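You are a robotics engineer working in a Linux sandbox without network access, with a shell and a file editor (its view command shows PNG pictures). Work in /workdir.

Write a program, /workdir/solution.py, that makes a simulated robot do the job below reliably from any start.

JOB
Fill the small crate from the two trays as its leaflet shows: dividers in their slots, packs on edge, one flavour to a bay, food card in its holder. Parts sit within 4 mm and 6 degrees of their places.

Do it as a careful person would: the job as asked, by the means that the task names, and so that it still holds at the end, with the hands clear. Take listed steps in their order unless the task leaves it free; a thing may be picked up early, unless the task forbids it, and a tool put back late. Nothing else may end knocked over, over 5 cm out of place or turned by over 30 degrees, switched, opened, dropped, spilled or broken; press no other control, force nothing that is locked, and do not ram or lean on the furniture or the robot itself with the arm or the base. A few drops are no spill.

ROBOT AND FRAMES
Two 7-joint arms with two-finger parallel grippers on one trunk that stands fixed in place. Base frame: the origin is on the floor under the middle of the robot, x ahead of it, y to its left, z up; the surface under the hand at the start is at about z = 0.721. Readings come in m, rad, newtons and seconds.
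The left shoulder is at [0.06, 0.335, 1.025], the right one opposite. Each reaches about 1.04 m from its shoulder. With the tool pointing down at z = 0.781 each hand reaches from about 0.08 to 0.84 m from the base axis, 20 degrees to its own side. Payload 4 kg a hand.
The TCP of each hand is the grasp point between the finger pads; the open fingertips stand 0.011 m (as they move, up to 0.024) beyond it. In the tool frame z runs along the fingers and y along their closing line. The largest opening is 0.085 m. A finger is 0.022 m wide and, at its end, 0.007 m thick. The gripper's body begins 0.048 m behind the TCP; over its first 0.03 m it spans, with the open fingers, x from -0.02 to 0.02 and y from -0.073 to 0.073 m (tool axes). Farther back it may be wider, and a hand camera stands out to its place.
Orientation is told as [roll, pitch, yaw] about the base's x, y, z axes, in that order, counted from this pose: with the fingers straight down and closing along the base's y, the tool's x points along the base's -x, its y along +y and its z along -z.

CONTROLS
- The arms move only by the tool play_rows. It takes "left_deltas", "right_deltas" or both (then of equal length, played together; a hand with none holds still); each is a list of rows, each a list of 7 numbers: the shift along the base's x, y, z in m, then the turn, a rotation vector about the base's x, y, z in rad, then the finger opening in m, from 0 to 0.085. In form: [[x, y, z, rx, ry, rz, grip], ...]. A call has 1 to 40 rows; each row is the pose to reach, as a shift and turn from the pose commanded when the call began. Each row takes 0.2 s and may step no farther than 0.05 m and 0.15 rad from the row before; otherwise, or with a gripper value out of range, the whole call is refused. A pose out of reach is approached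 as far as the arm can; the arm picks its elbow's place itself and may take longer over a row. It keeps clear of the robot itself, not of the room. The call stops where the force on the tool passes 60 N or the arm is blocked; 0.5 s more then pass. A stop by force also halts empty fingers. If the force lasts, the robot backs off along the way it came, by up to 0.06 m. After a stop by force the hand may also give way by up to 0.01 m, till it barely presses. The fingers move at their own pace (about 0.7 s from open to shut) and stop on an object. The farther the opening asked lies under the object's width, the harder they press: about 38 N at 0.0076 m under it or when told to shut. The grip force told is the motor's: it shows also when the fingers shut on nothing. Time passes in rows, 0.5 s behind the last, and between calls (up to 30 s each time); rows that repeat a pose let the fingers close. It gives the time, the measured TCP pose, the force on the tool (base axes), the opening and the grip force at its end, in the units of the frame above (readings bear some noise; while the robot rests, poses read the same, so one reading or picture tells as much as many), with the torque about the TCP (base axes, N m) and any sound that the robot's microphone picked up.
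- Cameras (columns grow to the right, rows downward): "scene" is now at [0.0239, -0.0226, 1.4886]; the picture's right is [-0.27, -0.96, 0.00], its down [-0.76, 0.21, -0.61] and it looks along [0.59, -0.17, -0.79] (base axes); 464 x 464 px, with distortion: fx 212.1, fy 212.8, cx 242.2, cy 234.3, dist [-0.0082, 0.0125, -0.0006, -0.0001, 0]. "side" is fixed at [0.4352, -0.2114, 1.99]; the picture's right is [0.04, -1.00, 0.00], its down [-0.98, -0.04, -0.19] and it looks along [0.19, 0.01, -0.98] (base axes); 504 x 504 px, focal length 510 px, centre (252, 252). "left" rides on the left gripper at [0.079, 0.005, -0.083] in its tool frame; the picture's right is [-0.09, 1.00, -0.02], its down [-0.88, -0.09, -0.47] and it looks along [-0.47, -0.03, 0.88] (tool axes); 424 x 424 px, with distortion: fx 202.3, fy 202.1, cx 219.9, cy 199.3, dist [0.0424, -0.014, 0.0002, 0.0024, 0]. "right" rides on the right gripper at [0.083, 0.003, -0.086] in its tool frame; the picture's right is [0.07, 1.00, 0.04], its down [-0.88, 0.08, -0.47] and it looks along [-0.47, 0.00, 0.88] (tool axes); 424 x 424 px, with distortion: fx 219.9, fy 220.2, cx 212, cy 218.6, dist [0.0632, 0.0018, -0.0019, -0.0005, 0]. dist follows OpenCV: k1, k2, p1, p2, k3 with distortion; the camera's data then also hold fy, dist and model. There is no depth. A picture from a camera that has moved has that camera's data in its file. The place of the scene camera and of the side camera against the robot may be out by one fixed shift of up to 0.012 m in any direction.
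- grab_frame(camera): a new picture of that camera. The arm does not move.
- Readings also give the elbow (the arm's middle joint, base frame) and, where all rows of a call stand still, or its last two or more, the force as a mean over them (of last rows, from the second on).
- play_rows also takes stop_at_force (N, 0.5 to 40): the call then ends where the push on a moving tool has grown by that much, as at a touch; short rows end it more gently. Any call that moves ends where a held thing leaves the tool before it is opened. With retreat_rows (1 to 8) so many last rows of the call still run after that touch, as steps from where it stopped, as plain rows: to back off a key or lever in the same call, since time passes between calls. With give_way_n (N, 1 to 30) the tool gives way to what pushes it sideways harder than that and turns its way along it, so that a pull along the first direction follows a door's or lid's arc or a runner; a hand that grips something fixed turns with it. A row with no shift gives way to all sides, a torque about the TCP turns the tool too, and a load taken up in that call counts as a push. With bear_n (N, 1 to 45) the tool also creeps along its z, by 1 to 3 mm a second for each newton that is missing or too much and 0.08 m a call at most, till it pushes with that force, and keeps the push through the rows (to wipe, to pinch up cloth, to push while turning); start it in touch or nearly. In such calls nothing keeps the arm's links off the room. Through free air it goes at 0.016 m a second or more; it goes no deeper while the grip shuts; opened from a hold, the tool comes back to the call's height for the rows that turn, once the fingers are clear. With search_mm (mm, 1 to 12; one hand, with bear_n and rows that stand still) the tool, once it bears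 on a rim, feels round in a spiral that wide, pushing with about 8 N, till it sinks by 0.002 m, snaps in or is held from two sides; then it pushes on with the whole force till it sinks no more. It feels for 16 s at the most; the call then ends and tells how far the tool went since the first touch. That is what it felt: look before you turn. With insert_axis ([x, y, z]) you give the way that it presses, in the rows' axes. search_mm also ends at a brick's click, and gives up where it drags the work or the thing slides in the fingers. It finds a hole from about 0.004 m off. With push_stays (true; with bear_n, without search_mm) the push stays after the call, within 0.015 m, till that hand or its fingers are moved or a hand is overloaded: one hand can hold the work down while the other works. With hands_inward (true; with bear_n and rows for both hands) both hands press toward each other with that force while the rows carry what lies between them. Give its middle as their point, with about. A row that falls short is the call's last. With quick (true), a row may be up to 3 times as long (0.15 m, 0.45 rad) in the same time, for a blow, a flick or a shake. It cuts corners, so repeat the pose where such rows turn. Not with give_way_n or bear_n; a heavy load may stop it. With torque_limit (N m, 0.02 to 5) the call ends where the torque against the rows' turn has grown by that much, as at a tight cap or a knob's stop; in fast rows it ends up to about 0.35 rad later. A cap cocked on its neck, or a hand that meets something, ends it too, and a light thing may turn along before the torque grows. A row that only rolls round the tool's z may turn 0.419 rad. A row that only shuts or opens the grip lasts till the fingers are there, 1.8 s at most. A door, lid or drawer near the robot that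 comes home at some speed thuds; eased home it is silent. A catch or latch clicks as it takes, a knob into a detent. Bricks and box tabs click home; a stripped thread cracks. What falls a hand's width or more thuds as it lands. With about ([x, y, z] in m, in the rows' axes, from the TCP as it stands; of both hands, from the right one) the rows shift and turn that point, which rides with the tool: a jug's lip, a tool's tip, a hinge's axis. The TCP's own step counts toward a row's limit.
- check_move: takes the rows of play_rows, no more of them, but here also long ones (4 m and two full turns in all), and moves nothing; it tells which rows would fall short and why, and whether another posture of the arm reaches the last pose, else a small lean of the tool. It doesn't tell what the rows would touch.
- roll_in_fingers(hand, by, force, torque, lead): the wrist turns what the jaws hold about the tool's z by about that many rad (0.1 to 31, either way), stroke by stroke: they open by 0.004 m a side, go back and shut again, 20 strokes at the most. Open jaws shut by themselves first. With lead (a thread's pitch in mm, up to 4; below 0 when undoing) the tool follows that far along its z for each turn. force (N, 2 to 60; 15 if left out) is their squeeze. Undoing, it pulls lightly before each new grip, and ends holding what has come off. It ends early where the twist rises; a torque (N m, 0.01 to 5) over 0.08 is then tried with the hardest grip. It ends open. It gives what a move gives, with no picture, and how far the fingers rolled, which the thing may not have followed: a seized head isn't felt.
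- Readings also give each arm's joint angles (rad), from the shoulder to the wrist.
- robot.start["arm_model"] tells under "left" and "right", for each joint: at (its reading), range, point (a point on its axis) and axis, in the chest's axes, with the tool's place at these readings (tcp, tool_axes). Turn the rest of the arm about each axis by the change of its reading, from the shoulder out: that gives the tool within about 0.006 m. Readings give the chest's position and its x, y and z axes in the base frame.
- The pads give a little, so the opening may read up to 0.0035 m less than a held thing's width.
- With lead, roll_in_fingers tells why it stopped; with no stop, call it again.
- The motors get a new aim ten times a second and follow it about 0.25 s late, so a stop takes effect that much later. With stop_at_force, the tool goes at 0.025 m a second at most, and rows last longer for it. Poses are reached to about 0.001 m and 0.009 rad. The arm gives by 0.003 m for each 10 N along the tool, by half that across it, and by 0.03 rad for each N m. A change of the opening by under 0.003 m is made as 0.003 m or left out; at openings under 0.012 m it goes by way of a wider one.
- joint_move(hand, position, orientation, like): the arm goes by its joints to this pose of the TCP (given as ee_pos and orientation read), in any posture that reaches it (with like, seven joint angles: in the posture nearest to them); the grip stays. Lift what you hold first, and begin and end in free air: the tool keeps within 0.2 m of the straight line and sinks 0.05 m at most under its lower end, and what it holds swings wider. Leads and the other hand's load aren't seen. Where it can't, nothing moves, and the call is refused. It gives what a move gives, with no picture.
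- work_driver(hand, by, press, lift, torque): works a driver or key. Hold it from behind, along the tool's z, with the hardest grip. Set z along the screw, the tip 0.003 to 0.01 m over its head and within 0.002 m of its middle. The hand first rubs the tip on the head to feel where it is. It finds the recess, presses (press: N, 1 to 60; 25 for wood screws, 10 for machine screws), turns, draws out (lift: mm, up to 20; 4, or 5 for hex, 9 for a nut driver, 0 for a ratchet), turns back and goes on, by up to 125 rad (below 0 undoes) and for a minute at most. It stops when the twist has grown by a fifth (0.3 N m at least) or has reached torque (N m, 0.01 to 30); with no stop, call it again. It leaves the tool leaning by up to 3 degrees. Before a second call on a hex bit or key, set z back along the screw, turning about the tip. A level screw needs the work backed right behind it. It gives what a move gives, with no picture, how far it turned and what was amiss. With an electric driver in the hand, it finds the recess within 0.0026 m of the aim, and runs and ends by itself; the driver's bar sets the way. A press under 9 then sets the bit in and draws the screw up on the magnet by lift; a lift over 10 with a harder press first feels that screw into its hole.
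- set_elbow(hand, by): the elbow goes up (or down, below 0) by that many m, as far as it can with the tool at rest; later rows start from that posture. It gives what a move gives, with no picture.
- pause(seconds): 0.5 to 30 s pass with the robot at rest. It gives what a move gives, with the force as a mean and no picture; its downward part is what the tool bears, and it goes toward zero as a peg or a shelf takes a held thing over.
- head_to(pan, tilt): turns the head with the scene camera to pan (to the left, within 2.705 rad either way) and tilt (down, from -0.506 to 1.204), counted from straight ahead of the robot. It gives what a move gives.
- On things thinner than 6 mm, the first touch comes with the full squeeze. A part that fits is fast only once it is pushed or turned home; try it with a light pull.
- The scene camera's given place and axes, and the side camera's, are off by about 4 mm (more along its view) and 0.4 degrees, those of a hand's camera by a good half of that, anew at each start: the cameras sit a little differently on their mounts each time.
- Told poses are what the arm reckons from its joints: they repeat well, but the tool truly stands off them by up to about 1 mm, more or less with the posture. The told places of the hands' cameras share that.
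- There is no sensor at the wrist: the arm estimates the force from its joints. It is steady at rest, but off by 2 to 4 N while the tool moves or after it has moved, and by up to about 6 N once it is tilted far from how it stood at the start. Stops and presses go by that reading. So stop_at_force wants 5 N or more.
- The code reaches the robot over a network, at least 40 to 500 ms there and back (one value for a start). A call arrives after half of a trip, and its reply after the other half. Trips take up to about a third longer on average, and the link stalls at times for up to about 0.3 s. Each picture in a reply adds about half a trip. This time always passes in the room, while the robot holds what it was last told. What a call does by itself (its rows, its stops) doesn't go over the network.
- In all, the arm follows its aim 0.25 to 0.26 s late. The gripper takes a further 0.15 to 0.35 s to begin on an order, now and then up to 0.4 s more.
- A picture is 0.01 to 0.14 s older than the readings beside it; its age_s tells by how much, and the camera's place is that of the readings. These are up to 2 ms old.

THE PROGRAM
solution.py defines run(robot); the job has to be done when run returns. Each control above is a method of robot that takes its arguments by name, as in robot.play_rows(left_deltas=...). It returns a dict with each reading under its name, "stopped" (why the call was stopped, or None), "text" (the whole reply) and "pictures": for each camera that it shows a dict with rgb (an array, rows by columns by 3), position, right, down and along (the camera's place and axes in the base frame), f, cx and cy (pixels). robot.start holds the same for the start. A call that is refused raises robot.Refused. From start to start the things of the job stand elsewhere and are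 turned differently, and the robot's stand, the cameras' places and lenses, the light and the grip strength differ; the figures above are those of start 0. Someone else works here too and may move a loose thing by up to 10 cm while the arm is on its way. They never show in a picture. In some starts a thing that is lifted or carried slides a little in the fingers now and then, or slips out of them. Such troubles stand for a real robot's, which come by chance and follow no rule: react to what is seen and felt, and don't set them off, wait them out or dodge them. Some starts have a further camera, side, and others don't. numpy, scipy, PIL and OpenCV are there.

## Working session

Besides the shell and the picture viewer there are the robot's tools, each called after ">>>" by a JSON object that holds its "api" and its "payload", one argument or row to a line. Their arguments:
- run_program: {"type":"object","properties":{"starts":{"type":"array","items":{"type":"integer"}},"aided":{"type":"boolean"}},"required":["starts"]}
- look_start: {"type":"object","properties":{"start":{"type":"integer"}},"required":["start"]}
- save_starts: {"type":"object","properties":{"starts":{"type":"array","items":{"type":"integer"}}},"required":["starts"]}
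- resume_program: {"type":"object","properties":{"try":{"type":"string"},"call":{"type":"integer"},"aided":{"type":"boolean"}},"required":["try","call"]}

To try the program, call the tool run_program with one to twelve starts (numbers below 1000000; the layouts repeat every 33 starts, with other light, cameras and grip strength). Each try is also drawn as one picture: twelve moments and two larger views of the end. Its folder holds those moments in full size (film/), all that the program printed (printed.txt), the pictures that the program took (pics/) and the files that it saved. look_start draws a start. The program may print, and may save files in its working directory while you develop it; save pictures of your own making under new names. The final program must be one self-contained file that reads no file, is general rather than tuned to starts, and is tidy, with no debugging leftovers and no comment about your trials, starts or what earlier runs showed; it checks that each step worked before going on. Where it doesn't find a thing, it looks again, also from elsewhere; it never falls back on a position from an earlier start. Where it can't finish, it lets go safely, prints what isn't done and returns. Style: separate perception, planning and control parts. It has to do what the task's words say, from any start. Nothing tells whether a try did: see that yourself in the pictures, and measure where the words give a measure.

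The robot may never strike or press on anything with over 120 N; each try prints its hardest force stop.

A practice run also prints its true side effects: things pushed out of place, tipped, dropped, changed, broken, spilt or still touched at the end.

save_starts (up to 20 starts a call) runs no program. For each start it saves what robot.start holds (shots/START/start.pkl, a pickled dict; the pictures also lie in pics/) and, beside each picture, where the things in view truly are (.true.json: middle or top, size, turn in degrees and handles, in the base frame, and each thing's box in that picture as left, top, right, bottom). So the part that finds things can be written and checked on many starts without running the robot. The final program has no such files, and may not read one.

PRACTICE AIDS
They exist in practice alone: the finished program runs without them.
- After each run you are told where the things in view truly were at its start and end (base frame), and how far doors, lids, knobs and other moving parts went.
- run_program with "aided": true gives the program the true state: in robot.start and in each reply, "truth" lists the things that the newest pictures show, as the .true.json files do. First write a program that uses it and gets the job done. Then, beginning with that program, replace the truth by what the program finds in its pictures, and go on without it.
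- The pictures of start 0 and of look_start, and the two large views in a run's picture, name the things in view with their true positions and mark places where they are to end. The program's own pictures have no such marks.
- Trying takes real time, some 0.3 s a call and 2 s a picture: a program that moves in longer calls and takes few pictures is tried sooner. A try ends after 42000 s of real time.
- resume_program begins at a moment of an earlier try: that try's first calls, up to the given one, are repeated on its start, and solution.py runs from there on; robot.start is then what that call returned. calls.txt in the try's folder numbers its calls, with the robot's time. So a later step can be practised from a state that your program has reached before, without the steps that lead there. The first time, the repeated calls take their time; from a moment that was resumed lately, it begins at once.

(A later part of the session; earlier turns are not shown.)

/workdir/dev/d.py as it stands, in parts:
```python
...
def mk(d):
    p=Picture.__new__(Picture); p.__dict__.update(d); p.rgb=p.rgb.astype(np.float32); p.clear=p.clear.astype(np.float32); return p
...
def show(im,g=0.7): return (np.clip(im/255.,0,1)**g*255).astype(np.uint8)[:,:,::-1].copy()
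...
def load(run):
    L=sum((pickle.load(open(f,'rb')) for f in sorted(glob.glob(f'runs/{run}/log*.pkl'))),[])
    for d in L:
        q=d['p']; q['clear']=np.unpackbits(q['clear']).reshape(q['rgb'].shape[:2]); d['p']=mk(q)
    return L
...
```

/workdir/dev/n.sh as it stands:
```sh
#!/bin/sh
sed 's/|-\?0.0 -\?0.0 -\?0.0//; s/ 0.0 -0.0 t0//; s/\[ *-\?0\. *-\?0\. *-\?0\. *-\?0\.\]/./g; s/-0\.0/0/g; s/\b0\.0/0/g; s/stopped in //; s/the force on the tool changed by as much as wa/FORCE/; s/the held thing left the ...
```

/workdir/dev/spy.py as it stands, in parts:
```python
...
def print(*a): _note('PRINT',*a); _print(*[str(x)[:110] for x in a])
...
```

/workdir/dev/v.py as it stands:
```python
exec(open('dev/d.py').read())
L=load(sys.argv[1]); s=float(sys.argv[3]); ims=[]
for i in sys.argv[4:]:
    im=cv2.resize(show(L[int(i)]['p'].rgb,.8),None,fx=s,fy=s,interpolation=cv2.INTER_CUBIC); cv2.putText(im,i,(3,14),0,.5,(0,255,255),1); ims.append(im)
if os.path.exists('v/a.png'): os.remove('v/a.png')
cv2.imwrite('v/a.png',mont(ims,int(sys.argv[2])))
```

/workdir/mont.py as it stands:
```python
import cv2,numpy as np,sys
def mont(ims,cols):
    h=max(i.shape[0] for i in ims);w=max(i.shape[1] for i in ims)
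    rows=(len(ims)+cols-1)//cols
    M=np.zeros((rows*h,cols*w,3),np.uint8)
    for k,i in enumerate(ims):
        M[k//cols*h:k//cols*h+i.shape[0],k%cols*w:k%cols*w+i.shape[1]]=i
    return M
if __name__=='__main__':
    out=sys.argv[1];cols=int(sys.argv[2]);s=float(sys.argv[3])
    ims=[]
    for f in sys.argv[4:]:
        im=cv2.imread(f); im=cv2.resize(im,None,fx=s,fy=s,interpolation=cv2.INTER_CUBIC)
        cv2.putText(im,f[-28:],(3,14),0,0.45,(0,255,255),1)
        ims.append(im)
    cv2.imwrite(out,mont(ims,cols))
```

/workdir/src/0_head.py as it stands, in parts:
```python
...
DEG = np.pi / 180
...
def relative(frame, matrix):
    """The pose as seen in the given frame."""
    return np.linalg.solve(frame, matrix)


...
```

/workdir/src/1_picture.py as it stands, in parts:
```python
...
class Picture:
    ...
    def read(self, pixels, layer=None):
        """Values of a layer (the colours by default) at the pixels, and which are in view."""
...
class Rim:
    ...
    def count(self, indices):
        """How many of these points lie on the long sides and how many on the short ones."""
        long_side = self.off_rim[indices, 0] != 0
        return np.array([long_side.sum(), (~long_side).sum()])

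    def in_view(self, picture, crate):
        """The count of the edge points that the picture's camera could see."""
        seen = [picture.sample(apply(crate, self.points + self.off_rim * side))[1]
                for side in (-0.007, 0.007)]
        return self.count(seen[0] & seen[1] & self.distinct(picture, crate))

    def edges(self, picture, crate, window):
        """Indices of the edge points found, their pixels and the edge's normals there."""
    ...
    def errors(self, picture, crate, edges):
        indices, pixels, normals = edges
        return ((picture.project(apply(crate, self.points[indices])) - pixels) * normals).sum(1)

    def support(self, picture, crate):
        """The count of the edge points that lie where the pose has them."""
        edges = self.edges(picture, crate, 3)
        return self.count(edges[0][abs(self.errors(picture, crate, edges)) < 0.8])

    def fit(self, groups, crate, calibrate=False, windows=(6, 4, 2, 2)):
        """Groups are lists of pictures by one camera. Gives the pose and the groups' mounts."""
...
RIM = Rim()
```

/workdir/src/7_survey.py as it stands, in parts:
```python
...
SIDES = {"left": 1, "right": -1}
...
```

>>> {"api": "run_program", "payload": {
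  "starts": [8,13,26,6],
  "aided": true
}}

```text
start 8: the program ran to its end; ended at 824 s after 340 calls; force stops 0; side effects: none; picture: runs/013_start8/film.png
truly, at the start (base frame, m): small blue crate middle [0.716, -0.121, 0.766], turned -91.0 degrees; card divider middle [0.544, 0.001, 0.753], turned -91.0 degrees; card divider middle [0.539, -0.215, 0.753], turned 89.0 degrees; card divider middle [0.515, 0.001, 0.753], turned -91.0 degrees; card divider middle [0.51, -0.215, 0.753], turned 89.0 degrees; food card middle [0.492, -0.105, 0.757], turned 89.0 degrees; vanilla tray pack middle [0.513, 0.253, 0.764], turned -84.0 degrees; strawberry tray pack middle [0.553, 0.257, 0.764], turned -84.0 degrees; pandan tray pack middle [0.593, 0.261, 0.764], turned -84.0 degrees; chocolate tray pack middle [0.633, 0.264, 0.764], turned -84.0 degrees; strawberry tray pack middle [0.672, 0.268, 0.764], turned -84.0 degrees; orange tray pack middle [0.712, 0.272, 0.764], turned -84.0 degrees; vanilla tray pack middle [0.792, 0.281, 0.764], turned -84.0 degrees; pandan tray pack middle [0.752, 0.275, 0.764], turned -84.0 degrees; chocolate tray pack middle [0.495, -0.472, 0.764], turned 93.0 degrees; pandan tray pack middle [0.655, -0.464, 0.764], turned -87.0 degrees
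truly, at the end (base frame, m): small blue crate middle [0.716, -0.121, 0.766], turned -91.0 degrees; card divider middle [0.718, -0.238, 0.751], turned 179.0 degrees; card divider middle [0.722, -0.082, 0.751], turned -1.0 degrees; card divider middle [0.72, -0.16, 0.751], turned 179.0 degrees; card divider middle [0.725, -0.004, 0.751], turned -1.0 degrees; food card middle [0.604, -0.118, 0.803], turned 89.0 degrees; vanilla tray pack middle [0.721, -0.122, 0.764], turned 179.0 degrees; strawberry tray pack middle [0.725, 0.059, 0.764], turned 179.0 degrees; pandan tray pack middle [0.722, -0.043, 0.764], turned 179.0 degrees; chocolate tray pack middle [0.717, -0.223, 0.764], turned 179.0 degrees; strawberry tray pack middle [0.724, 0.035, 0.764], turned 179.0 degrees; orange tray pack middle [0.716, -0.302, 0.764], turned 178.0 degrees; vanilla tray pack middle [0.721, -0.145, 0.764], turned -1.0 degrees; pandan tray pack middle [0.723, -0.068, 0.764], turned -1.0 degrees; chocolate tray pack middle [0.719, -0.175, 0.764], turned -2.0 degrees; pandan tray pack middle [0.723, -0.018, 0.764], turned 179.0 degrees
The crate is filled.

start 13: the program ran to its end; ended at 1629 s after 614 calls; force stops 0; side effects: none; picture: runs/013_start13/film.png
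truly, at the start (base frame, m): small blue crate middle [0.745, -0.075, 0.765], turned -93.0 degrees; card divider middle [0.594, 0.042, 0.752], turned -93.0 degrees; card divider middle [0.582, -0.173, 0.752], turned 87.0 degrees; card divider middle [0.565, 0.044, 0.752], turned -93.0 degrees; card divider middle [0.553, -0.172, 0.752], turned 87.0 degrees; food card middle [0.541, -0.059, 0.756], turned 85.0 degrees; vanilla tray pack middle [0.567, 0.333, 0.763], turned -100.0 degrees; strawberry tray pack middle [0.607, 0.326, 0.763], turned -100.0 degrees; pandan tray pack middle [0.646, 0.32, 0.763], turned -100.0 degrees; chocolate tray pack middle [0.686, 0.313, 0.763], turned -100.0 degrees; strawberry tray pack middle [0.725, 0.306, 0.763], turned -100.0 degrees; orange tray pack middle [0.765, 0.3, 0.763], turned -100.0 degrees; vanilla tray pack middle [0.598, -0.405, 0.763], turned 87.0 degrees; pandan tray pack middle [0.638, -0.407, 0.763], turned 87.0 degrees; chocolate tray pack middle [0.518, -0.402, 0.763], turned 88.0 degrees; pandan tray pack middle [0.718, -0.41, 0.763], turned -92.0 degrees
truly, at the end (base frame, m): small blue crate middle [0.745, -0.075, 0.765], turned -93.0 degrees; card divider middle [0.742, -0.193, 0.75], turned 177.0 degrees; card divider middle [0.746, -0.115, 0.75], turned -3.0 degrees; card divider middle [0.757, 0.041, 0.75], turned 177.0 degrees; card divider middle [0.752, -0.037, 0.75], turned -3.0 degrees; food card middle [0.633, -0.069, 0.802], turned 87.0 degrees; vanilla tray pack middle [0.747, -0.099, 0.763], turned 177.0 degrees; strawberry tray pack middle [0.76, 0.104, 0.763], turned 177.0 degrees; pandan tray pack middle [0.755, 0.025, 0.763], turned 176.0 degrees; chocolate tray pack middle [0.743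, -0.177, 0.763], turned 176.0 degrees; strawberry tray pack middle [0.759, 0.08, 0.763], turned 177.0 degrees; orange tray pack middle [0.74, -0.231, 0.763], turned 177.0 degrees; vanilla tray pack middle [0.751, -0.052, 0.763], turned -4.0 degrees; pandan tray pack middle [0.755, 0.003, 0.763], turned -4.0 degrees; chocolate tray pack middle [0.746, -0.13, 0.763], turned -3.0 degrees; pandan tray pack middle [0.753, -0.022, 0.763], turned 177.0 degrees
strawberry pack 3: the pack slipped out while lifting
orange pack 3: the pack slipped out while lifting
orange pack 3: the pack is not to be seen where it stood
orange pack 3: no such part is seen within reach
orange pack 3: no such part is seen within reach
Not in place: orange pack 3.

start 26: the program ran to its end; ended at 880 s after 349 calls; force stops 0; side effects: none; picture: runs/013_start26/film.png
truly, at the start (base frame, m): small blue crate middle [0.724, 0.162, 0.778], turned -80.0 degrees; card divider middle [0.54, 0.246, 0.765], turned 100.0 degrees; card divider middle [0.577, 0.033, 0.765], turned 100.0 degrees; card divider middle [0.512, 0.241, 0.765], turned 100.0 degrees; card divider middle [0.529, 0.031, 0.765], turned 100.0 degrees; food card middle [0.495, 0.125, 0.769], turned 100.0 degrees; vanilla tray pack middle [0.458, 0.487, 0.776], turned -81.0 degrees; strawberry tray pack middle [0.498, 0.494, 0.776], turned -81.0 degrees; pandan tray pack middle [0.537, 0.5, 0.776], turned -81.0 degrees; chocolate tray pack middle [0.577, 0.506, 0.776], turned -81.0 degrees; strawberry tray pack middle [0.616, 0.512, 0.776], turned -81.0 degrees; orange tray pack middle [0.656, 0.519, 0.776], turned -81.0 degrees; vanilla tray pack middle [0.735, 0.531, 0.776], turned -81.0 degrees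; pandan tray pack middle [0.695, 0.525, 0.776], turned -81.0 degrees; chocolate tray pack middle [0.729, -0.179, 0.776], turned 104.0 degrees; pandan tray pack middle [0.652, -0.199, 0.776], turned -74.0 degrees
truly, at the end (base frame, m): small blue crate middle [0.724, 0.162, 0.778], turned -80.0 degrees; card divider middle [0.722, 0.201, 0.763], turned 11.0 degrees; card divider middle [0.75, 0.048, 0.763], turned 11.0 degrees; card divider middle [0.708, 0.278, 0.763], turned 11.0 degrees; card divider middle [0.736, 0.125, 0.763], turned -169.0 degrees; food card middle [0.613, 0.142, 0.815], turned -79.0 degrees; vanilla tray pack middle [0.723, 0.186, 0.776], turned -169.0 degrees; strawberry tray pack middle [0.696, 0.341, 0.776], turned -169.0 degrees; pandan tray pack middle [0.709, 0.263, 0.776], turned -169.0 degrees; chocolate tray pack middle [0.737, 0.11, 0.776], turned -169.0 degrees; strawberry tray pack middle [0.699, 0.316, 0.776], turned -169.0 degrees; orange tray pack middle [0.753, 0.033, 0.776], turned -169.0 degrees; vanilla tray pack middle [0.727, 0.161, 0.776], turned -169.0 degrees; pandan tray pack middle [0.714, 0.239, 0.776], turned -169.0 degrees; chocolate tray pack middle [0.747, 0.062, 0.776], turned 10.0 degrees; pandan tray pack middle [0.72, 0.215, 0.776], turned 11.0 degrees
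divider 3: the divider slipped out while lifting
The crate is filled.

start 6: the program ran to its end; ended at 4344 s after 1790 calls; force stops 0; side effects: none; picture: runs/013_start6/film.png
truly, at the start (base frame, m): small blue crate middle [0.746, 0.112, 0.773], turned -82.0 degrees; card divider middle [0.555, 0.194, 0.76], turned -80.0 degrees; card divider middle [0.592, -0.019, 0.76], turned 100.0 degrees; card divider middle [0.527, 0.189, 0.76], turned -80.0 degrees; card divider middle [0.563, -0.024, 0.76], turned 100.0 degrees; food card middle [0.516, 0.078, 0.764], turned 100.0 degrees; vanilla tray pack middle [0.473, 0.42, 0.771], turned -80.0 degrees; strawberry tray pack middle [0.513, 0.427, 0.771], turned -80.0 degrees; pandan tray pack middle [0.552, 0.434, 0.771], turned -80.0 degrees; chocolate tray pack middle [0.592, 0.44, 0.771], turned -80.0 degrees; strawberry tray pack middle [0.631, 0.447, 0.771], turned -80.0 degrees; orange tray pack middle [0.67, 0.454, 0.771], turned -80.0 degrees; vanilla tray pack middle [0.749, 0.467, 0.771], turned -80.0 degrees; pandan tray pack middle [0.71, 0.46, 0.771], turned -80.0 degrees; chocolate tray pack middle [0.572, -0.252, 0.771], turned 98.0 degrees; pandan tray pack middle [0.651, -0.241, 0.771], turned -82.0 degrees
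truly, at the end (base frame, m): small blue crate middle [0.747, 0.112, 0.773], turned -82.0 degrees; card divider middle [0.746, 0.151, 0.758], turned -171.0 degrees; card divider middle [0.769, -0.002, 0.758], turned 9.0 degrees; card divider middle [0.734, 0.228, 0.757], turned 176.0 degrees; card divider middle [0.757, 0.075, 0.758], turned -172.0 degrees; food card middle [0.515, 0.077, 0.764], turned 100.0 degrees; vanilla tray pack middle [0.473, 0.42, 0.771], turned -80.0 degrees; strawberry tray pack middle [0.724, 0.292, 0.771], turned -172.0 degrees; pandan tray pack middle [0.551, 0.433, 0.787], turned -80.0 degrees; chocolate tray pack middle [0.592, 0.44, 0.771], turned -80.0 degrees; strawberry tray pack middle [0.729, 0.269, 0.771], turned -173.0 degrees; orange tray pack middle [0.67, 0.454, 0.771], turned -80.0 degrees; vanilla tray pack middle [0.749, 0.467, 0.771], turned -80.0 degrees; pandan tray pack middle [0.71, 0.46, 0.771], turned -80.0 degrees; chocolate tray pack middle [0.572, -0.252, 0.771], turned 98.0 degrees; pandan tray pack middle [0.651, -0.241, 0.771], turned -82.0 degrees
divider 1: the divider slipped out while bringing a divider in
divider 1: the divider does not go down into its seat
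divider 1: the divider does not go down into its seat
divider 1: the divider slipped out while lifting
divider 3: the divider slipped out while lowering
strawberry pack 3: reaching down: stopped in row 13 (right hand): the force on the tool changed by as much as 
strawberry pack 3: the pack sits askew in the fingers
strawberry pack 3: the pack sits askew in the fingers
strawberry pack 3: the pack sits askew in the fingers
pandan pack 1: the pack slipped out while lifting
pandan pack 1: the pack sits askew in the fingers
Stopped: the hands' cameras do not show the crate's rim
Not in place: divider 1, strawberry pack 3, pandan pack 1, pandan pack 2, pandan pack 3, vanilla pack 1, vanil
```

```bash
cd /workdir; ls runs/013_start6 runs/013_start13; sed -n '1p;22,140p' runs/013_start6/notes.txt | grep -v '^    ' | dev/n.sh | head -60; tail -qn1 runs/013_*/notes.txt
```

```text
runs/013_start13:
calls.txt
film
film.png
log00.pkl
log01.pkl
log02.pkl
log03.pkl
log04.pkl
notes.txt
pics
printed.txt
solution.py

runs/013_start6:
calls.txt
film
film.png
log00.pkl
log01.pkl
log02.pkl
log03.pkl
log04.pkl
log05.pkl
log06.pkl
log07.pkl
log08.pkl
log09.pkl
log10.pkl
log11.pkl
log12.pkl
log13.pkl
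log14.pkl
notes.txt
pics
printed.txt
solution.py
survey t 232.0 crate 750.6 111.8 722.3|8.4 0 0 [-0.3 2.5 -5.1 0.3 0.3 0.2] [-0.3 2.1 2.4 0.2 0.4 -0.4]
T call 113 t 232.0 divider left lean 10 . . [-209. 108.] > [ -0. 117.]
 locate #50 0 0.5 0 TRUE card 0.9 0.1 0.7|0.4
 crate #51 True 0.2 1.4 0|0.1 0 0 65 56
 held #51 0 0 0 w 4.0 f 20 TRUE card 0.4 -0.7 0.5|-0.5 0.2 0 t0
 ! 122 left t 263.3 row 7 (left hand): SLIP ['heard: thud'] [-1.7, -1.0, -0.5] tip [ -4. 117. 161.]
PRINT divider 1: the divider slipped out while bringing a divider in
 crate #87 True -0.9 -0.7 0|0.3 0 0 91 54
 locate #87 divider 1 NONE
 crate #88 True 1.0 2.6 0|-0.3 0 0 60 62
 locate #88 divider 1 NONE
 crate #89 True -0.2 -0.3 0|-0.1 0 0 53 66
 locate #89 divider 1 NONE
 crate #90 True 1.1 -1.5 0|0.3 0 0 76 71
 locate #90 divider 1 NONE
 crate #91 True 0.3 0.1 0.3 142 53
 locate #91 divider 1 NONE
survey t 606.7 crate 752.1 112.2 722.6|8.6 0 0 [-1. 2. -5.4 0.2 0.3 0.2] [-0.3 1.6 1.9 0.1 0.4 -0.4]
T call 264 t 613.0 divider left lean 10 . . [-182. 110.] > [ 0. 117.]
 locate #114 0 1.0 0 TRUE card 0.1 -0.3 0.6|0.4
 crate #115 True -1.1 1.8 0|-0.1 0 0 63 55
 held #115 0 0 0 w 4.0 f 21 TRUE card -0.3 -0.6 1.8|0.5 0 -0.2 t0
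 ! 274 left t 638.4 row 7 (left hand): the force on the tool changed by as much as w [] [-1.8, 1.2, 0.7] tip [ -4. 117. 139.]
 ! 276 left t 641.2 row 4 (left hand): the force on the tool changed by as much as w [] [-1.2, -1.9, -0.1] tip [ -5. 118. 139.]
 ! 278 left t 644.0 row 4 (left hand): the force on the tool changed by as much as w [] [-0.7, -1.9, 0.9] tip [ -4. 116. 139.]
 ! 280 left t 646.8 row 4 (left hand): the force on the tool changed by as much as w [] [0, -1.4, 0.7] tip [ -5. 119. 139.]
 ! 282 left t 649.4 row 3 (left hand): the force on the tool changed by as much as w [] [-1.7, -0.4, 2.4] tip [ -3. 116. 139.]
PRINT divider 1: the divider does not go down into its seat
 crate #151 True -0.6 -0.7 0.1|0.2 0 0 91 54
 locate #151 divider 1 NONE
 crate #152 True 0.8 2.1 0|-0.2 0 0 59 61
 locate #152 divider 1 NONE
 crate #153 True 0.1 -0.4 -0.1|-0.1 0 0 57 67
 locate #153 divider 1 NONE
 crate #154 True 0.6 -0.7 0|0.2 0 0 69 72
 locate #154 divider 1 NONE
 crate #155 True 0.7 -0.2 0.2|0.1 0 0 143 52
 locate #155 divider 1 NONE
survey t 1004.6 crate 752.3 112.6 722.5|8.6 0 0 [-0.2 2.1 -5.2 0.2 0.3 0.2] [-0.2 1.1 1.9 -0. 0.4 -0.4]
T call 427 t 1010.9 divider left lean 10 . . [-183. 109.] > [ 0. 117.]
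 locate #178 0 0 0 TRUE card -0.4 -0.2 0.7|0.4
 crate #179 True -1.3 1.2 0|-0.1 0 0 63 54
 held #179 -0.5 0 0 w 4.0 f 21 TRUE card -0.2 -1.1 1.3|0.2 0.1 0 t0
 ! 437 left t 1036.3 row 8 (left hand): the force on the tool changed by as much as w [] [-1.8, -0.6, 2.2] tip [ -4. 117. 136.]
 ! 439 left t 1039.2 row 5 (left hand): the force on the tool changed by as much as w [] [-2.2, -0.8, 3.3] tip [ -4. 117. 136.]
 ! 441 left t 1041.9 row 4 (left hand): the force on the tool changed by as much as w [] [-0.8, 0.5, 0.9] tip [ -3. 116. 136.]
 ! 443 left t 1044.6 row 4 (left hand): the force on the tool changed by as much as w [] [-1.2, -2.0, 2.3] tip [ -4. 119. 136.]
 ! 445 left t 1047.4 row 4 (left hand): the force on the tool changed by as much as w [] [-2.9, -0.8, 1.6] tip [ -3. 116. 136.]
PRINT divider 1: the divider does not go down into its seat
 crate #215 True -0.7 -0.7 0|0.2 0 0 91 54
 locate #215 divider 1 NONE
 crate #216 True 1.0 2.4 0|-0.2 0 0 59 62
 locate #216 divider 1 NONE
 crate #217 True -0.3 -0.3 0 51 69
 locate #217 divider 1 NONE
 crate #218 True 1.1 -1.6 -0.1|0.2 0 0 74 69
 locate #218 divider 1 NONE
 crate #219 True 0.4 0.4 0.1|0.1 0 0 147 54
 locate #219 divider 1 NONE
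survey t 1402.8 crate 752.3 112.7 722.4|8.6 0 0 [-0.7 2.1 -5.4 0.2 0.3 0.2] [ 0.1 1.8 2.2 0.2 0.3 -0.4]
end t 1628.6 cpu 225.291520331 err [(0.005, [0.67, 0.27, 1.53, 0.56]), (0.036, [0.68, 0.31, 1.89, 0.65])]
end t 879.8 cpu 38.421361154 err [(0.005, [0.63, 0.25, 1.13, 0.49]), (0.036, [0.63, 0.29, 1.82, 0.67])]
end t 4343.9 cpu 2068.590832112 err [(0.005, [0.83, 0.29, 2.12, 0.69]), (0.036, [0.71, 0.29, 1.76, 0.69])]
end t 823.5 cpu 40.658306759 err [(0.005, [0.58, 0.25, 1.1, 0.41]), (0.036, [0.68, 0.3, 1.6, 0.75])]
```

```bash
cd /workdir; head -21 runs/013_start6/notes.txt | dev/n.sh | cut -c1-80| tail -n 13; grep -c SLIP runs/012_*/notes.txt | head -0; for f in runs/01[123]_*/notes.txt; do echo $f $(grep 'left the tool' $f | grep -o 'tip.*' | tr -d '[]' | awk '{printf "%s ", $4}'); done; grep -n 'PRINT\|^survey' runs/013_start6/notes.txt | dev/n.sh | cut -c1-130
```

```text
 vanilla 52.0 352.7 92.0|93.2 0 0 TRUE vani -1.0 1.7 0.7|-1.6
 chocolate -228.2 -335.5 92.0|89.5 0 0 TRUE choc 1.8 1.6 0.7|0.1
 orange -188.9 -336.1 92.0|89.6 0 0 
 pandan -149.4 -335.8 92.0|89.5 0 0 TRUE pand 1.4 0.7 0.7|0.1
 chocolate -109.7 -336.7 92.0|90.2 0 0 
 vanilla -68.8 -336.7 92.0|89.5 0 0 
 strawberry -29.7 -337.1 92.0|89.8 0 0 
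 orange 11.7 -337.1 92.0|89.3 0 0 
 food card -234.6 2.3 76.0|91.8 0 0 TRUE food -1.3 2.5 0.7|-0.2
 divider -180.8 109.3 68.0|91.2 0 0 TRUE card 0.6 0.7 0.7|0.4
 divider -176.1 -106.5 68.0|91.8 0 0 TRUE card 0.3 -0.1 0.7|-0.2
 divider -209.3 108.2 68.0|91.2 0 0 TRUE card 0.9 0.6 0.7|0.4
 divider -204.3 -106.7 68.0|91.2 0 0 TRUE card -0.1 1.2 0.7|0.4
runs/011_start0/notes.txt
runs/011_start4/notes.txt
runs/011_start7/notes.txt
runs/012_start0/notes.txt
runs/012_start1/notes.txt 182. 152.
runs/012_start13/notes.txt
runs/012_start14/notes.txt
runs/012_start19/notes.txt 161.
runs/012_start21/notes.txt
runs/012_start23/notes.txt
runs/012_start26/notes.txt 121. 158.
runs/012_start6/notes.txt 145. 127.
runs/012_start8/notes.txt
runs/013_start13/notes.txt 175. 213.
runs/013_start26/notes.txt 155.
runs/013_start6/notes.txt 161. 117. 109. 144.
runs/013_start8/notes.txt
1:survey t 232.0 crate 750.6 111.8 722.3|8.4 0 0 [-0.3 2.5 -5.1 0.3 0.3 0.2] [-0.3 2.1 2.4 0.2 0.4 -0.4]
27:PRINT divider 1: the divider slipped out while bringing a divider in
38:survey t 606.7 crate 752.1 112.2 722.6|8.6 0 0 [-1. 2. -5.4 0.2 0.3 0.2] [-0.3 1.6 1.9 0.1 0.4 -0.4]
67:PRINT divider 1: the divider does not go down into its seat
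78:survey t 1004.6 crate 752.3 112.6 722.5|8.6 0 0 [-0.2 2.1 -5.2 0.2 0.3 0.2] [-0.2 1.1 1.9 -0. 0.4 -0.4]
107:PRINT divider 1: the divider does not go down into its seat
118:survey t 1402.8 crate 752.3 112.7 722.4|8.6 0 0 [-0.7 2.1 -5.4 0.2 0.3 0.2] [ 0.1 1.8 2.2 0.2 0.3 -0.4]
141:PRINT divider 1: the divider slipped out while lifting
152:survey t 1763.8 crate 752.3 112.4 722.5|8.5 0 0 [-0.5 2. -5.4 0.2 0.3 0.2] [ 0.2 1.8 1.9 0.1 0.3 -0.4]
184:PRINT divider 3: the divider slipped out while lowering
189:survey t 2159.3 crate 751.5 113.7 722.6|8.1 0 0 [-0.6 2.6 -5.5 0.3 0.3 0.2] [ 0. 2.1 1.9 0.2 0.3 -0.4]
230:PRINT strawberry pack 3: reaching down: row 13 (right hand): FORCEs asked; the commanded pose now lies on the row's line, as f
241:survey t 2618.1 crate 752.6 112.3 722.9|8.6 0 0 [-0.8 2.2 -5.8 0.2 0.4 0.2] [ 0.4 1.9 1.6 0.1 0.2 -0.4]
264:PRINT strawberry pack 3: the pack sits askew in the fingers
275:survey t 3004.7 crate 752.5 112.7 722.6|8.6 0 0 [-0.5 2.2 -5.7 0.2 0.3 0.2] [ 0.1 1.7 2. 0.1 0.3 -0.4]
298:PRINT strawberry pack 3: the pack sits askew in the fingers
309:survey t 3391.0 crate 752.7 112.7 722.2|8.6 0 0 [-0.2 2.4 -5.5 0.3 0.3 0.2] [ 0.4 1.5 2. 0.1 0.3 -0.4]
332:PRINT strawberry pack 3: the pack sits askew in the fingers
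343:survey t 3778.4 crate 752.7 112.8 722.7|8.6 0 0 [-0.1 2.2 -5.2 0.2 0.2 0.1] [ 0.1 1.6 1.8 0.1 0.3 -0.4]
363:PRINT pandan pack 1: the pack slipped out while lifting
374:survey t 4138.9 crate 752.5 112.3 722.6|8.6 0 0 [-1. 2.4 -5.5 0.3 0.4 0.1] [ 0.8 1.4 2. 0. 0.2 -0.5]
396:PRINT pandan pack 1: the pack sits askew in the fingers
397:PRINT Stopped: the hands' cameras do not show the crate's rim
398:PRINT Not in place: divider 1, strawberry pack 3, pandan pack 1, pandan pack 2, pandan pack 3, vanilla pack 1, vanilla pack 2,
```

```bash
cd /workdir; n=$(grep -n 'PRINT strawberry pack 3: reach' runs/013_start6/notes.txt | cut -d: -f1); tail -n +$((n-6)) runs/013_start6/notes.txt | grep -v '^    \|crate #\|NONE' | dev/n.sh | cut -c1-150
```

```text
 held #378 -0.1 1.6 -1.1|0 0 0.9 sc 0.83 w 20.4 f 5 TRUE stra 1.0 -0.9 0.2|0.4 0 -0.4 t1
 locate #379 strawberry pack 2 1.6 -0.5 0|0.2 0 0 fl 03 TRUE stra -0.5 -1.4 0.8|0.3
T call 936 t 2265.0 strawberry right lean 40 [180. 7. 4. 2.] . [ -31. -339.] > [ -0. 132.]
 locate #380 0 0.7 0|0.8 0 0 fl 09
 ! 939 right t 2273.9 row 13 (right hand): the force on the tool changed by as much as [] [-0.1, -0.4, -1.2] tip [ -33. -324. 109.]
PRINT strawberry pack 3: reaching down: row 13 (right hand): FORCEs asked; the commanded pose now lies on the row's line, as far along as the tool got
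survey t 2618.1 crate 752.6 112.3 722.9|8.6 0 0 [-0.8 2.2 -5.8 0.2 0.4 0.2] [ 0.4 1.9 1.6 0.1 0.2 -0.4]
T call 1080 t 2618.1 strawberry right lean 40 [180. 7. 4. 2.] . [ -33. -337.] > [ 0. 132.]
 locate #443 -0.1 1.0 0|0.8 0 0 fl 07
 held #444 0.1 0.3 -0.8|-0.1 0 -0.3 sc 0.91 w 20.4 f 5
 ! 1090 right t 2648.3 row 18 (right hand): the force on the tool changed by as much as [] [0.1, 0.6, -1.0] tip [-15. 134. 136.]
 held #445 0.9 0.2 -3.2|0.1 0 -0.3 sc 0.13 w 20.4 f 6
PRINT strawberry pack 3: the pack sits askew in the fingers
survey t 3004.7 crate 752.5 112.7 722.6|8.6 0 0 [-0.5 2.2 -5.7 0.2 0.3 0.2] [ 0.1 1.7 2. 0.1 0.3 -0.4]
T call 1235 t 3004.7 strawberry right lean 40 [180. 7. 4. 2.] . [ -32. -340.] > [ -0. 132.]
 locate #508 -0.2 0.9 0|0.9 0 0 fl 06
 held #509 -0.4 0.3 -0.6|-0.1 0 -0.2 sc 0.89 w 20.4 f 5
 ! 1245 right t 3034.6 row 15 (right hand): the force on the tool changed by as much as [] [0.2, 2.1, -0.8] tip [-15. 132. 148.]
 held #510 0 0 -2.6|0.1 0 0 sc 0.41 w 20.4 f 4
PRINT strawberry pack 3: the pack sits askew in the fingers
survey t 3391.0 crate 752.7 112.7 722.2|8.6 0 0 [-0.2 2.4 -5.5 0.3 0.3 0.2] [ 0.4 1.5 2. 0.1 0.3 -0.4]
T call 1390 t 3391.0 strawberry right lean 40 [180. 6. 4. 2.] . [ -33. -339.] > [ -0. 132.]
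 locate #573 -0.5 0.4 0|0.4 0 0 fl 08
 held #574 -0.2 0 -1.6|-0.3 0 -0.1 sc 0.90 w 20.4 f 4
 ! 1400 right t 3420.8 row 16 (right hand): the force on the tool changed by as much as [] [-0.5, 0.3, -0.2] tip [-15. 132. 140.]
 held #575 0 -0.2 5.1|-0.2 0 0.4 sc 0.40 w 20.4 f 4
PRINT strawberry pack 3: the pack sits askew in the fingers
survey t 3778.4 crate 752.7 112.8 722.7|8.6 0 0 [-0.1 2.2 -5.2 0.2 0.2 0.1] [ 0.1 1.6 1.8 0.1 0.3 -0.4]
T call 1546 t 3785.2 pandan left lean 0 . . [-150. 348.] > [ -0. 102.]
 locate #638 0.3 1.4 0.3|-0.6 0 0 fl 04 TRUE pand -0.1 -1.3 0.3|0.8
 ! 1551 left t 3796.9 row 5 (left hand): SLIP [] [-2.2, -0.5, -0.3] tip [-152. 347. 144.]
PRINT pandan pack 1: the pack slipped out while lifting
survey t 4138.9 crate 752.5 112.3 722.6|8.6 0 0 [-1. 2.4 -5.5 0.3 0.4 0.1] [ 0.8 1.4 2. 0. 0.2 -0.5]
T call 1693 t 4145.6 pandan left lean 0 . . [-152. 349.] > [ -0. 102.]
 locate #701 0.3 0.9 0.4|-0.3 0 0 fl -0.22 TRUE pand 0.1 -1.0 0.3|0.4
 held #702 0.1 1.4 -1.1|0 0 -1.8 sc 0.61 w 20.4 f 4 TRUE pand 0.3 -0.7 -4.4|0.3 -0.1 0 t0
 held #703 0.1 0.2 -2.3|0.6 0 0 sc 0.19 w 20.4 f 4
PRINT pandan pack 1: the pack sits askew in the fingers
PRINT Stopped: the hands' cameras do not show the crate's rim
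PRINT Not in place: divider 1, strawberry pack 3, pandan pack 1, pandan pack 2, pandan pack 3, vanilla pack 1, vanilla pack 2, vanilla pack 3, chocola
end t 4343.9 cpu 2068.590832112 err [(005, [0.83, 0.29, 2.12, 0.69]), (036, [0.71, 0.29, 1.76, 0.69])]
```

```bash
cd /workdir; cat > dev/n.sh <<'EOF'
#!/bin/sh
sed 's/|-\?0.0 -\?0.0 -\?0.0//; s/ 0.0 -0.0 t0//; s/\[ *-\?0\. *-\?0\. *-\?0\. *-\?0\.\]/./g; s/-0\.0\b/0/g; s/\b0\.0\b/0/g; s/stopped in //; s/the force on the tool changed by as much as[ a-z]*/FORCE/; s/the held thing left the tool; the commanded p[a-z]*/SLIP/; s/  */ /g'| cut -c1-150
EOF
python dev/v.py 013_start6 4 1.0 91 88 379 380 445 701 702 703
```

```text
(no output)
```

View /workdir/v/a.png

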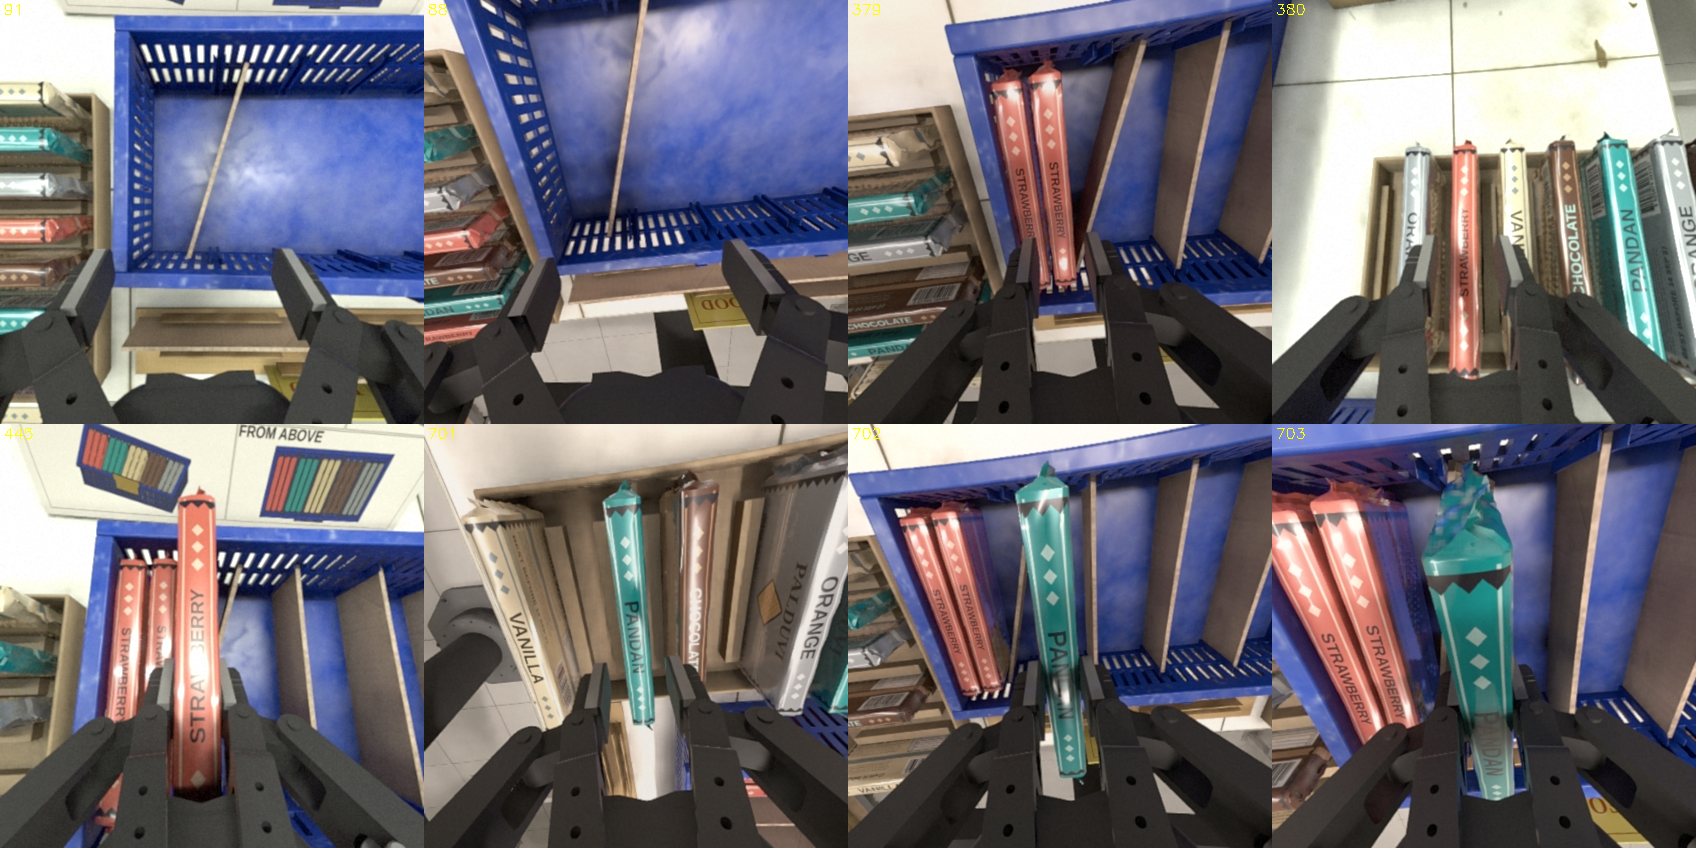

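```bash
cd /workdir; n=$(grep -n 'PRINT orange pack 3: the pack slipped' runs/013_start13/notes.txt | cut -d: -f1); tail -n +$((n-4)) runs/013_start13/notes.txt | grep -v 'crate #' | head -22 | dev/n.sh; python - <<'EOF'
exec(open('/workdir/dev/d.py').read())
L=load('013_start13')
for i,d in enumerate(L):
    if 95<i<135:
        q=relative(d['crate'],d['p'].hand)[:3,3]*1e3
        if abs(q[1])>250: print(i,d['arm'],q.round())
EOF
```

```text
 locate #90 orange pack 2 -0.1 0.1 0|0.2 0 0 fl -0.41 TRUE oran 0.5 1.0 -0.5|0.1
T call 302 t 784.9 orange left lean 5 [ 0. -11. -10. -0.] . [ 74. 366.] > [-204. 396.]
 locate #91 0 0 0 fl -0.41
 ! 308 left t 803.7 row 12 (left hand): the held thing left the tool; the commanded [] [1.9, 1.9, -2.4] tip [ 36. 368. 213.]
PRINT orange pack 3: the pack slipped out while lifting
T call 310 t 807.1 orange left lean 0 [ 0. -11. -10. -0.] . [ 74. 366.] > [-205. 400.]
 locate #92 NONE
PRINT orange pack 3: the pack is not to be seen where it stood
 locate #104 orange pack 3 NONE
 locate #105 orange pack 3 NONE
 locate #106 orange pack 3 NONE
 locate #107 orange pack 3 NONE
 locate #108 orange pack 3 NONE
survey t 1052.2 crate 747.8 -76.8 715.9|-3.2 0 0 [ 1.8 1.7 -1.8 0.3 -0.3 0. ] [ 0.1 0.1 -1.4 0. -0.1 0. ]
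 None -203.3 400.9 91.5|82.7 0 0 
 None -163.5 396.1 91.5|82.9 0 0 
 None -124.1 391.4 91.5|82.9 0 0 
 None -84.6 386.6 91.5|82.8 0 0 
 None -45.1 381.5 91.5|82.8 0 0 
 None -5.3 376.6 91.5|83.0 0 0 
 None 35.1 371.9 91.5|83.6 0 0 
 None 74.8 366.6 91.5|83.8 0 0 
121 left [-98. 401. 269.]
122 left [  1. 410. 246.]
123 right [-100. -399.  268.]
124 right [   3. -408.  248.]
125 right [ -63. -337.  289.]
126 right [  30. -347.  266.]
127 left [-67. 462. 290.]
128 left [ 22. 470. 264.]
129 left [-145.  338.  289.]
130 left [-35. 349. 268.]
131 right [-146. -463.  289.]
132 right [ -32. -470.  268.]
```

```bash
cd /workdir; python dev/v.py 013_start13 3 1.3 91 92 122
```

```text
(no output)
```

View /workdir/v/a.png

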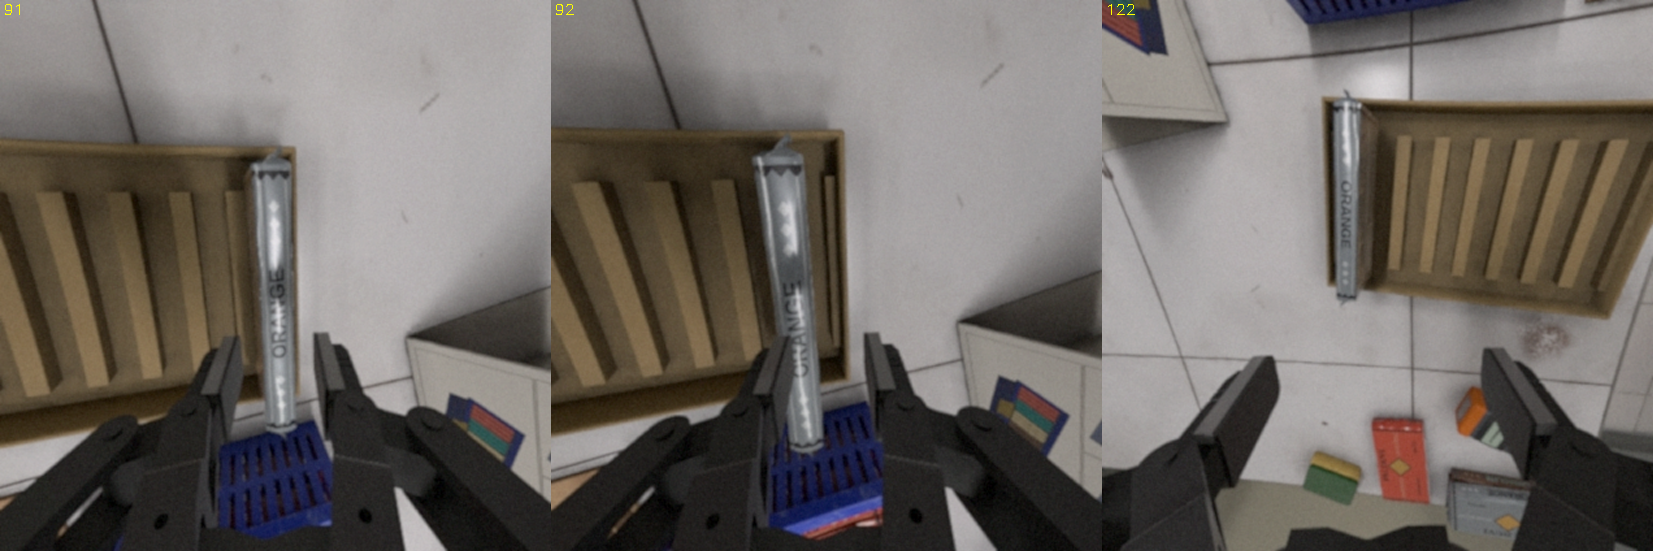

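```bash
cd /workdir; cat dev/p1.py; cat > dev/t13.py <<'EOF'
exec(open('dev/d.py').read())
L=sum((pickle.load(open(f'runs/{sys.argv[1]}/log0{k}.pkl','rb')) for k in (0,1)),[])
for d in L:
    q=d['p']; q['clear']=np.unpackbits(q['clear']).reshape(q['rgb'].shape[:2]); d['p']=mk(q)
crate=[d for d in L if d['tag']][0]['crate']
for i,d in enumerate(L):
    if d['tag']: break
    p=d['p']; e=RIM.edges(p,crate,3); r=RIM.errors(p,crate,e)
    print(i,d['arm'],(relative(crate,p.hand)[:3,3]*1e3).round(),RIM.in_view(p,crate),RIM.count(e[0]),RIM.support(p,crate),'%.2f'%np.median(abs(r)) if len(r) else '')
print(L[0]['p'].focal,L[0]['p'].centre,L[0]['p'].dist)
EOF
python dev/t13.py 013_start6 | awk 'NR<=12||NR>=25'
```

```text
exec(open('dev/d.py').read())
def layout(s):
    T=truth(s); c=true_crate(T); crate=Carrier(c)
    P=sorted([t for t in T if 'pack' in t['name']],key=lambda t:relative(c,top(t))[0,3])
    L=[t for t in P if relative(c,top(t))[1,3]>0]; R=[t for t in P if relative(c,top(t))[1,3]<0]
    full={f[0]:f for f in FLAVOURS}; rng=np.random.default_rng(s)
    stock=[]
    def fr(t):
        f=top(t)@pose(heading=np.pi/2)
        return f if f[0,0]>0 else f@pose(heading=np.pi)
    fl,fr_=fr(L[0]),fr(R[0])
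    k0=max(0,int(round((relative(c,fr_)[0,3]+.2)/.04))); fr_=fr_@pose((-.04*k0,0,0))
    kinds=[[None]*8,[None]*7]
    for kk,F,G in((kinds[0],fl,L),(kinds[1],fr_,R)):
        for t in G:
            k=int(round(relative(F,top(t))[0,3]/.04))
            if 0<=k<len(kk): kk[k]=full[t['name'][0]]
    rest=[f for f in FLAVOURS for _ in range(3-(kinds[0]+kinds[1]).count(f))]; rng.shuffle(rest)
    for kk,F in zip(kinds,(fl,fr_)):
        tr=Carrier(F,True); prev=None
        for k in range(len(kk)):
            prev=Spot(tr,pose((.04*k,0,0),np.pi/2),PACK,kk[k] or rest.pop(),nearer=prev); prev.tag='%s%d'%('LR'[F is fr_],k); stock.append(prev)
    for t in T:
        for w,sh in(('divider',DIVIDER),('food',CARD)):
            if w in t['name']: sp=Spot(Carrier(top(t)),np.eye(4),sh,sh.name); sp.tag=w[0]; stock.append(sp)
    return crate,stock
for s in map(int,sys.argv[1:]) if len(sys.argv)>1 else range(33):
    crate,stock=layout(s); places,bays=lay_out(crate); pl=Planner(crate.frame); out=[]; t0=time.time(); n=0
    for i,b in enumerate(bays): b.tag='B%d'%i
    for i,p in enumerate(places):
        p.tag=p.wants[0]
        stands=bays[FLAVOURS.index(p.wants)+1:] if p.shape is PACK else []
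        r=pl.route(p,stock,stands)
        if r is None: out.append('FAIL'+p.tag); continue
        for m in r:
            m.target.holds,m.source.holds=m.source.holds,None; n+=1
            if len(r)>1 or m.pick.side or m.lean>36*DEG or len(sys.argv)>1: out.append('%s>%s%s%d%s'%(m.source.tag,m.target.tag,m.arm[0],round(m.lean/DEG),'(%d,%d,%d)'%tuple(np.round(np.abs(m.pick[1:])/DEG)) if m.pick.side else '')+('[%d]'%round(abs(m.place.side)/DEG) if m.place.side else ''))
    print(s,n,'%.0fs'%(time.time()-t0),' '.join(out))
0 left [-40.  37. 253.] [181  74] [137  61] [17  6] 1.35
1 left [-68. 103. 171.] [83 68] [15 69] [ 0 68] 0.29
2 left [-13.  69. 177.] [203  61] [134  32] [24  1] 1.95
3 left [-17. 131. 187.] [114  78] [15 57] [ 0 57] 0.25
4 left [ 10. 168. 214.] [164  70] [107  69] [40 61] 0.67
5 left [  4. 147. 202.] [113  78] [68 78] [23 71] 0.57
6 right [-65. -42. 244.] [284  83] [157  84] [20 69] 1.42
7 right [-69. -97. 170.] [168  71] [62 72] [11 61] 0.60
8 right [-31. -71. 171.] [251  61] [98 46] [19  9] 2.11
9 right [ -33. -130.  180.] [113  78] [112  77] [40  3] 1.12
10 right [ -10. -169.  209.] [191  64] [168  64] [79 19] 0.91
11 right [ -18. -148.  195.] [117  72] [119  72] [32 10] 1.12
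24 left [-93. -16. 275.] [150  70] [148  25] [122   1] 0.52
25 left [-126.   51.  191.] [126  67] [125  43] [29  0] 1.47
26 left [-72.  18. 196.] [149   8] [148   0] [117   0] 0.49
27 left [-76.  79. 207.] [111  54] [89 54] [21 13] 1.22
28 left [-48. 116. 235.] [213  56] [200  56] [8 0] 1.95
29 left [-49.  93. 222.] [134  70] [95 66] [13 66] 0.86
30 right [-109.  -86.  269.] [138  70] [127  69] [22 68] 1.06
31 right [-127. -149.  192.] [86 76] [67 63] [ 1 44] 1.47
32 right [ -80. -119.  195.] [133  55] [97 25] [3 2] 2.38
33 right [ -80. -178.  205.] [83 78] [84 74] [41 11] 0.95
34 right [ -56. -217.  233.] [160  78] [151  76] [79 54] 0.67
35 right [ -63. -195.  220.] [92 78] [92 69] [48 45] 0.59
36 right [-125.  -80.  189.] [79 31] [79 32] [56 29] 0.40
37 right [-255.  -80.  189.] [41 17] [26 20] [23 20] 0.27
38 right [-230.  -59.  209.] [29  4] [40  4] [17  4] 0.87
39 left [-124.   79.  189.] [52 25] [52 25] [24 22] 0.69
40 left [-256.   81.  189.] [26  0] [20  0] [18  0] 0.43
41 left [-230.   59.  209.] [5 0] [18  0] [6 0] 1.56
42 left [-100.  400.  269.] [0 0] [0 0] [0 0] 
43 left [ 15. 410. 250.] [0 0] [0 0] [0 0] 
44 right [-100. -400.  269.] [0 0] [0 0] [0 0] 
45 right [ -16. -409.  245.] [0 0] [0 0] [0 0] 
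46 right [ -70. -348.  288.] [ 4 25] [ 4 26] [4 7] 1.86
47 right [  17. -357.  260.] [0 0] [0 0] [0 0] 
48 left [-52. 454. 289.] [0 0] [0 0] [0 0] 
49 left [ 42. 460. 268.] [0 0] [0 0] [0 0] 
[238.5 239.2] [200.  222.8] [ 0.06  0.    0.   -0.    0.  ]
```

```bash
cd /workdir; cat >> dev/d.py <<'EOF'
def load(run,parts=None):
    F=sorted(glob.glob(f'runs/{run}/log*.pkl'))
    L=sum((pickle.load(open(f,'rb')) for f in (F if parts is None else F[:parts])),[])
    for d in L:
        q=d['p']; q['clear']=np.unpackbits(q['clear']).reshape(q['rgb'].shape[:2]); d['p']=mk(q)
    return L
EOF
cat > dev/t13.py <<'EOF'
exec(open('dev/d.py').read())
L=load(sys.argv[1],2)
crate=[d for d in L if d['tag']][0]['crate']
G=[[d['p'] for d in L[:12] if d['arm']==h] for h in SIDES]
c,m=RIM.fit(G,crate,calibrate=True); print(c[:3,3]*1e3,np.c_[m[:,:3]*1e3,m[:,3:]/DEG])
c,m=RIM.fit(G,c,calibrate=True,windows=(6,4,3,3,2,2)); print(c[:3,3]*1e3,np.c_[m[:,:3]*1e3,m[:,3:]/DEG])
ims=[]
for i,p in enumerate(sum(G,[])):
    e=RIM.edges(p,c,3); r=RIM.errors(p,c,e)
    print(i,RIM.in_view(p,c),RIM.count(e[0]),RIM.support(p,c),'%.2f'%np.median(abs(r)),relative(c,RIM.fit([[p]],c,windows=(2,2))[0])[:2,3]*1e3)
    im=cv2.resize(show(p.rgb,1),None,fx=1.4,fy=1.4)
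    for q,x in zip(e[1],r): cv2.circle(im,tuple((q*1.4).round().astype(int)),1,(0,255,0) if abs(x)<.4 else (0,255,255) if abs(x)<.8 else (0,0,255),-1)
    ims.append(im)
os.remove('v/a.png'); cv2.imwrite('v/a.png',mont(ims[:6],3))
EOF
python dev/t13.py 013_start6
```

```text
[750.93 112.06 723.27] [[-0.37  0.36 -6.53 -0.15  0.22  0.25]
 [ 1.73  2.38  0.94  0.11 -0.06 -0.24]]
[750.94 112.05 723.26] [[-0.39  0.34 -6.52 -0.14  0.22  0.25]
 [ 1.74  2.38  0.94  0.11 -0.06 -0.24]]
0 [194  82] [199  86] [160  82] 0.36 [0.26 0.41]
1 [99 70] [109  70] [77  0] 0.92 [0.11 1.11]
2 [214  64] [215  24] [177  16] 0.32 [0.01 1.46]
3 [120  78] [124  64] [107  45] 0.45 [0.08 0.9 ]
4 [167  71] [162  65] [136  29] 0.59 [-0.44  1.02]
5 [116  78] [110  78] [96 55] 0.51 [-0.11  1.18]
6 [283  79] [281  80] [251  76] 0.27 [ 0.25 -0.53]
7 [154  71] [163  72] [146  39] 0.29 [ 0.04 -0.71]
8 [245  57] [241  61] [208  38] 0.33 [ 0.24 -0.39]
9 [111  78] [105  78] [100  71] 0.34 [-0.05 -0.61]
10 [188  64] [186  57] [168  36] 0.49 [-0.12 -0.95]
11 [115  72] [117  73] [114  67] 0.28 [-0.29 -0.52]
```

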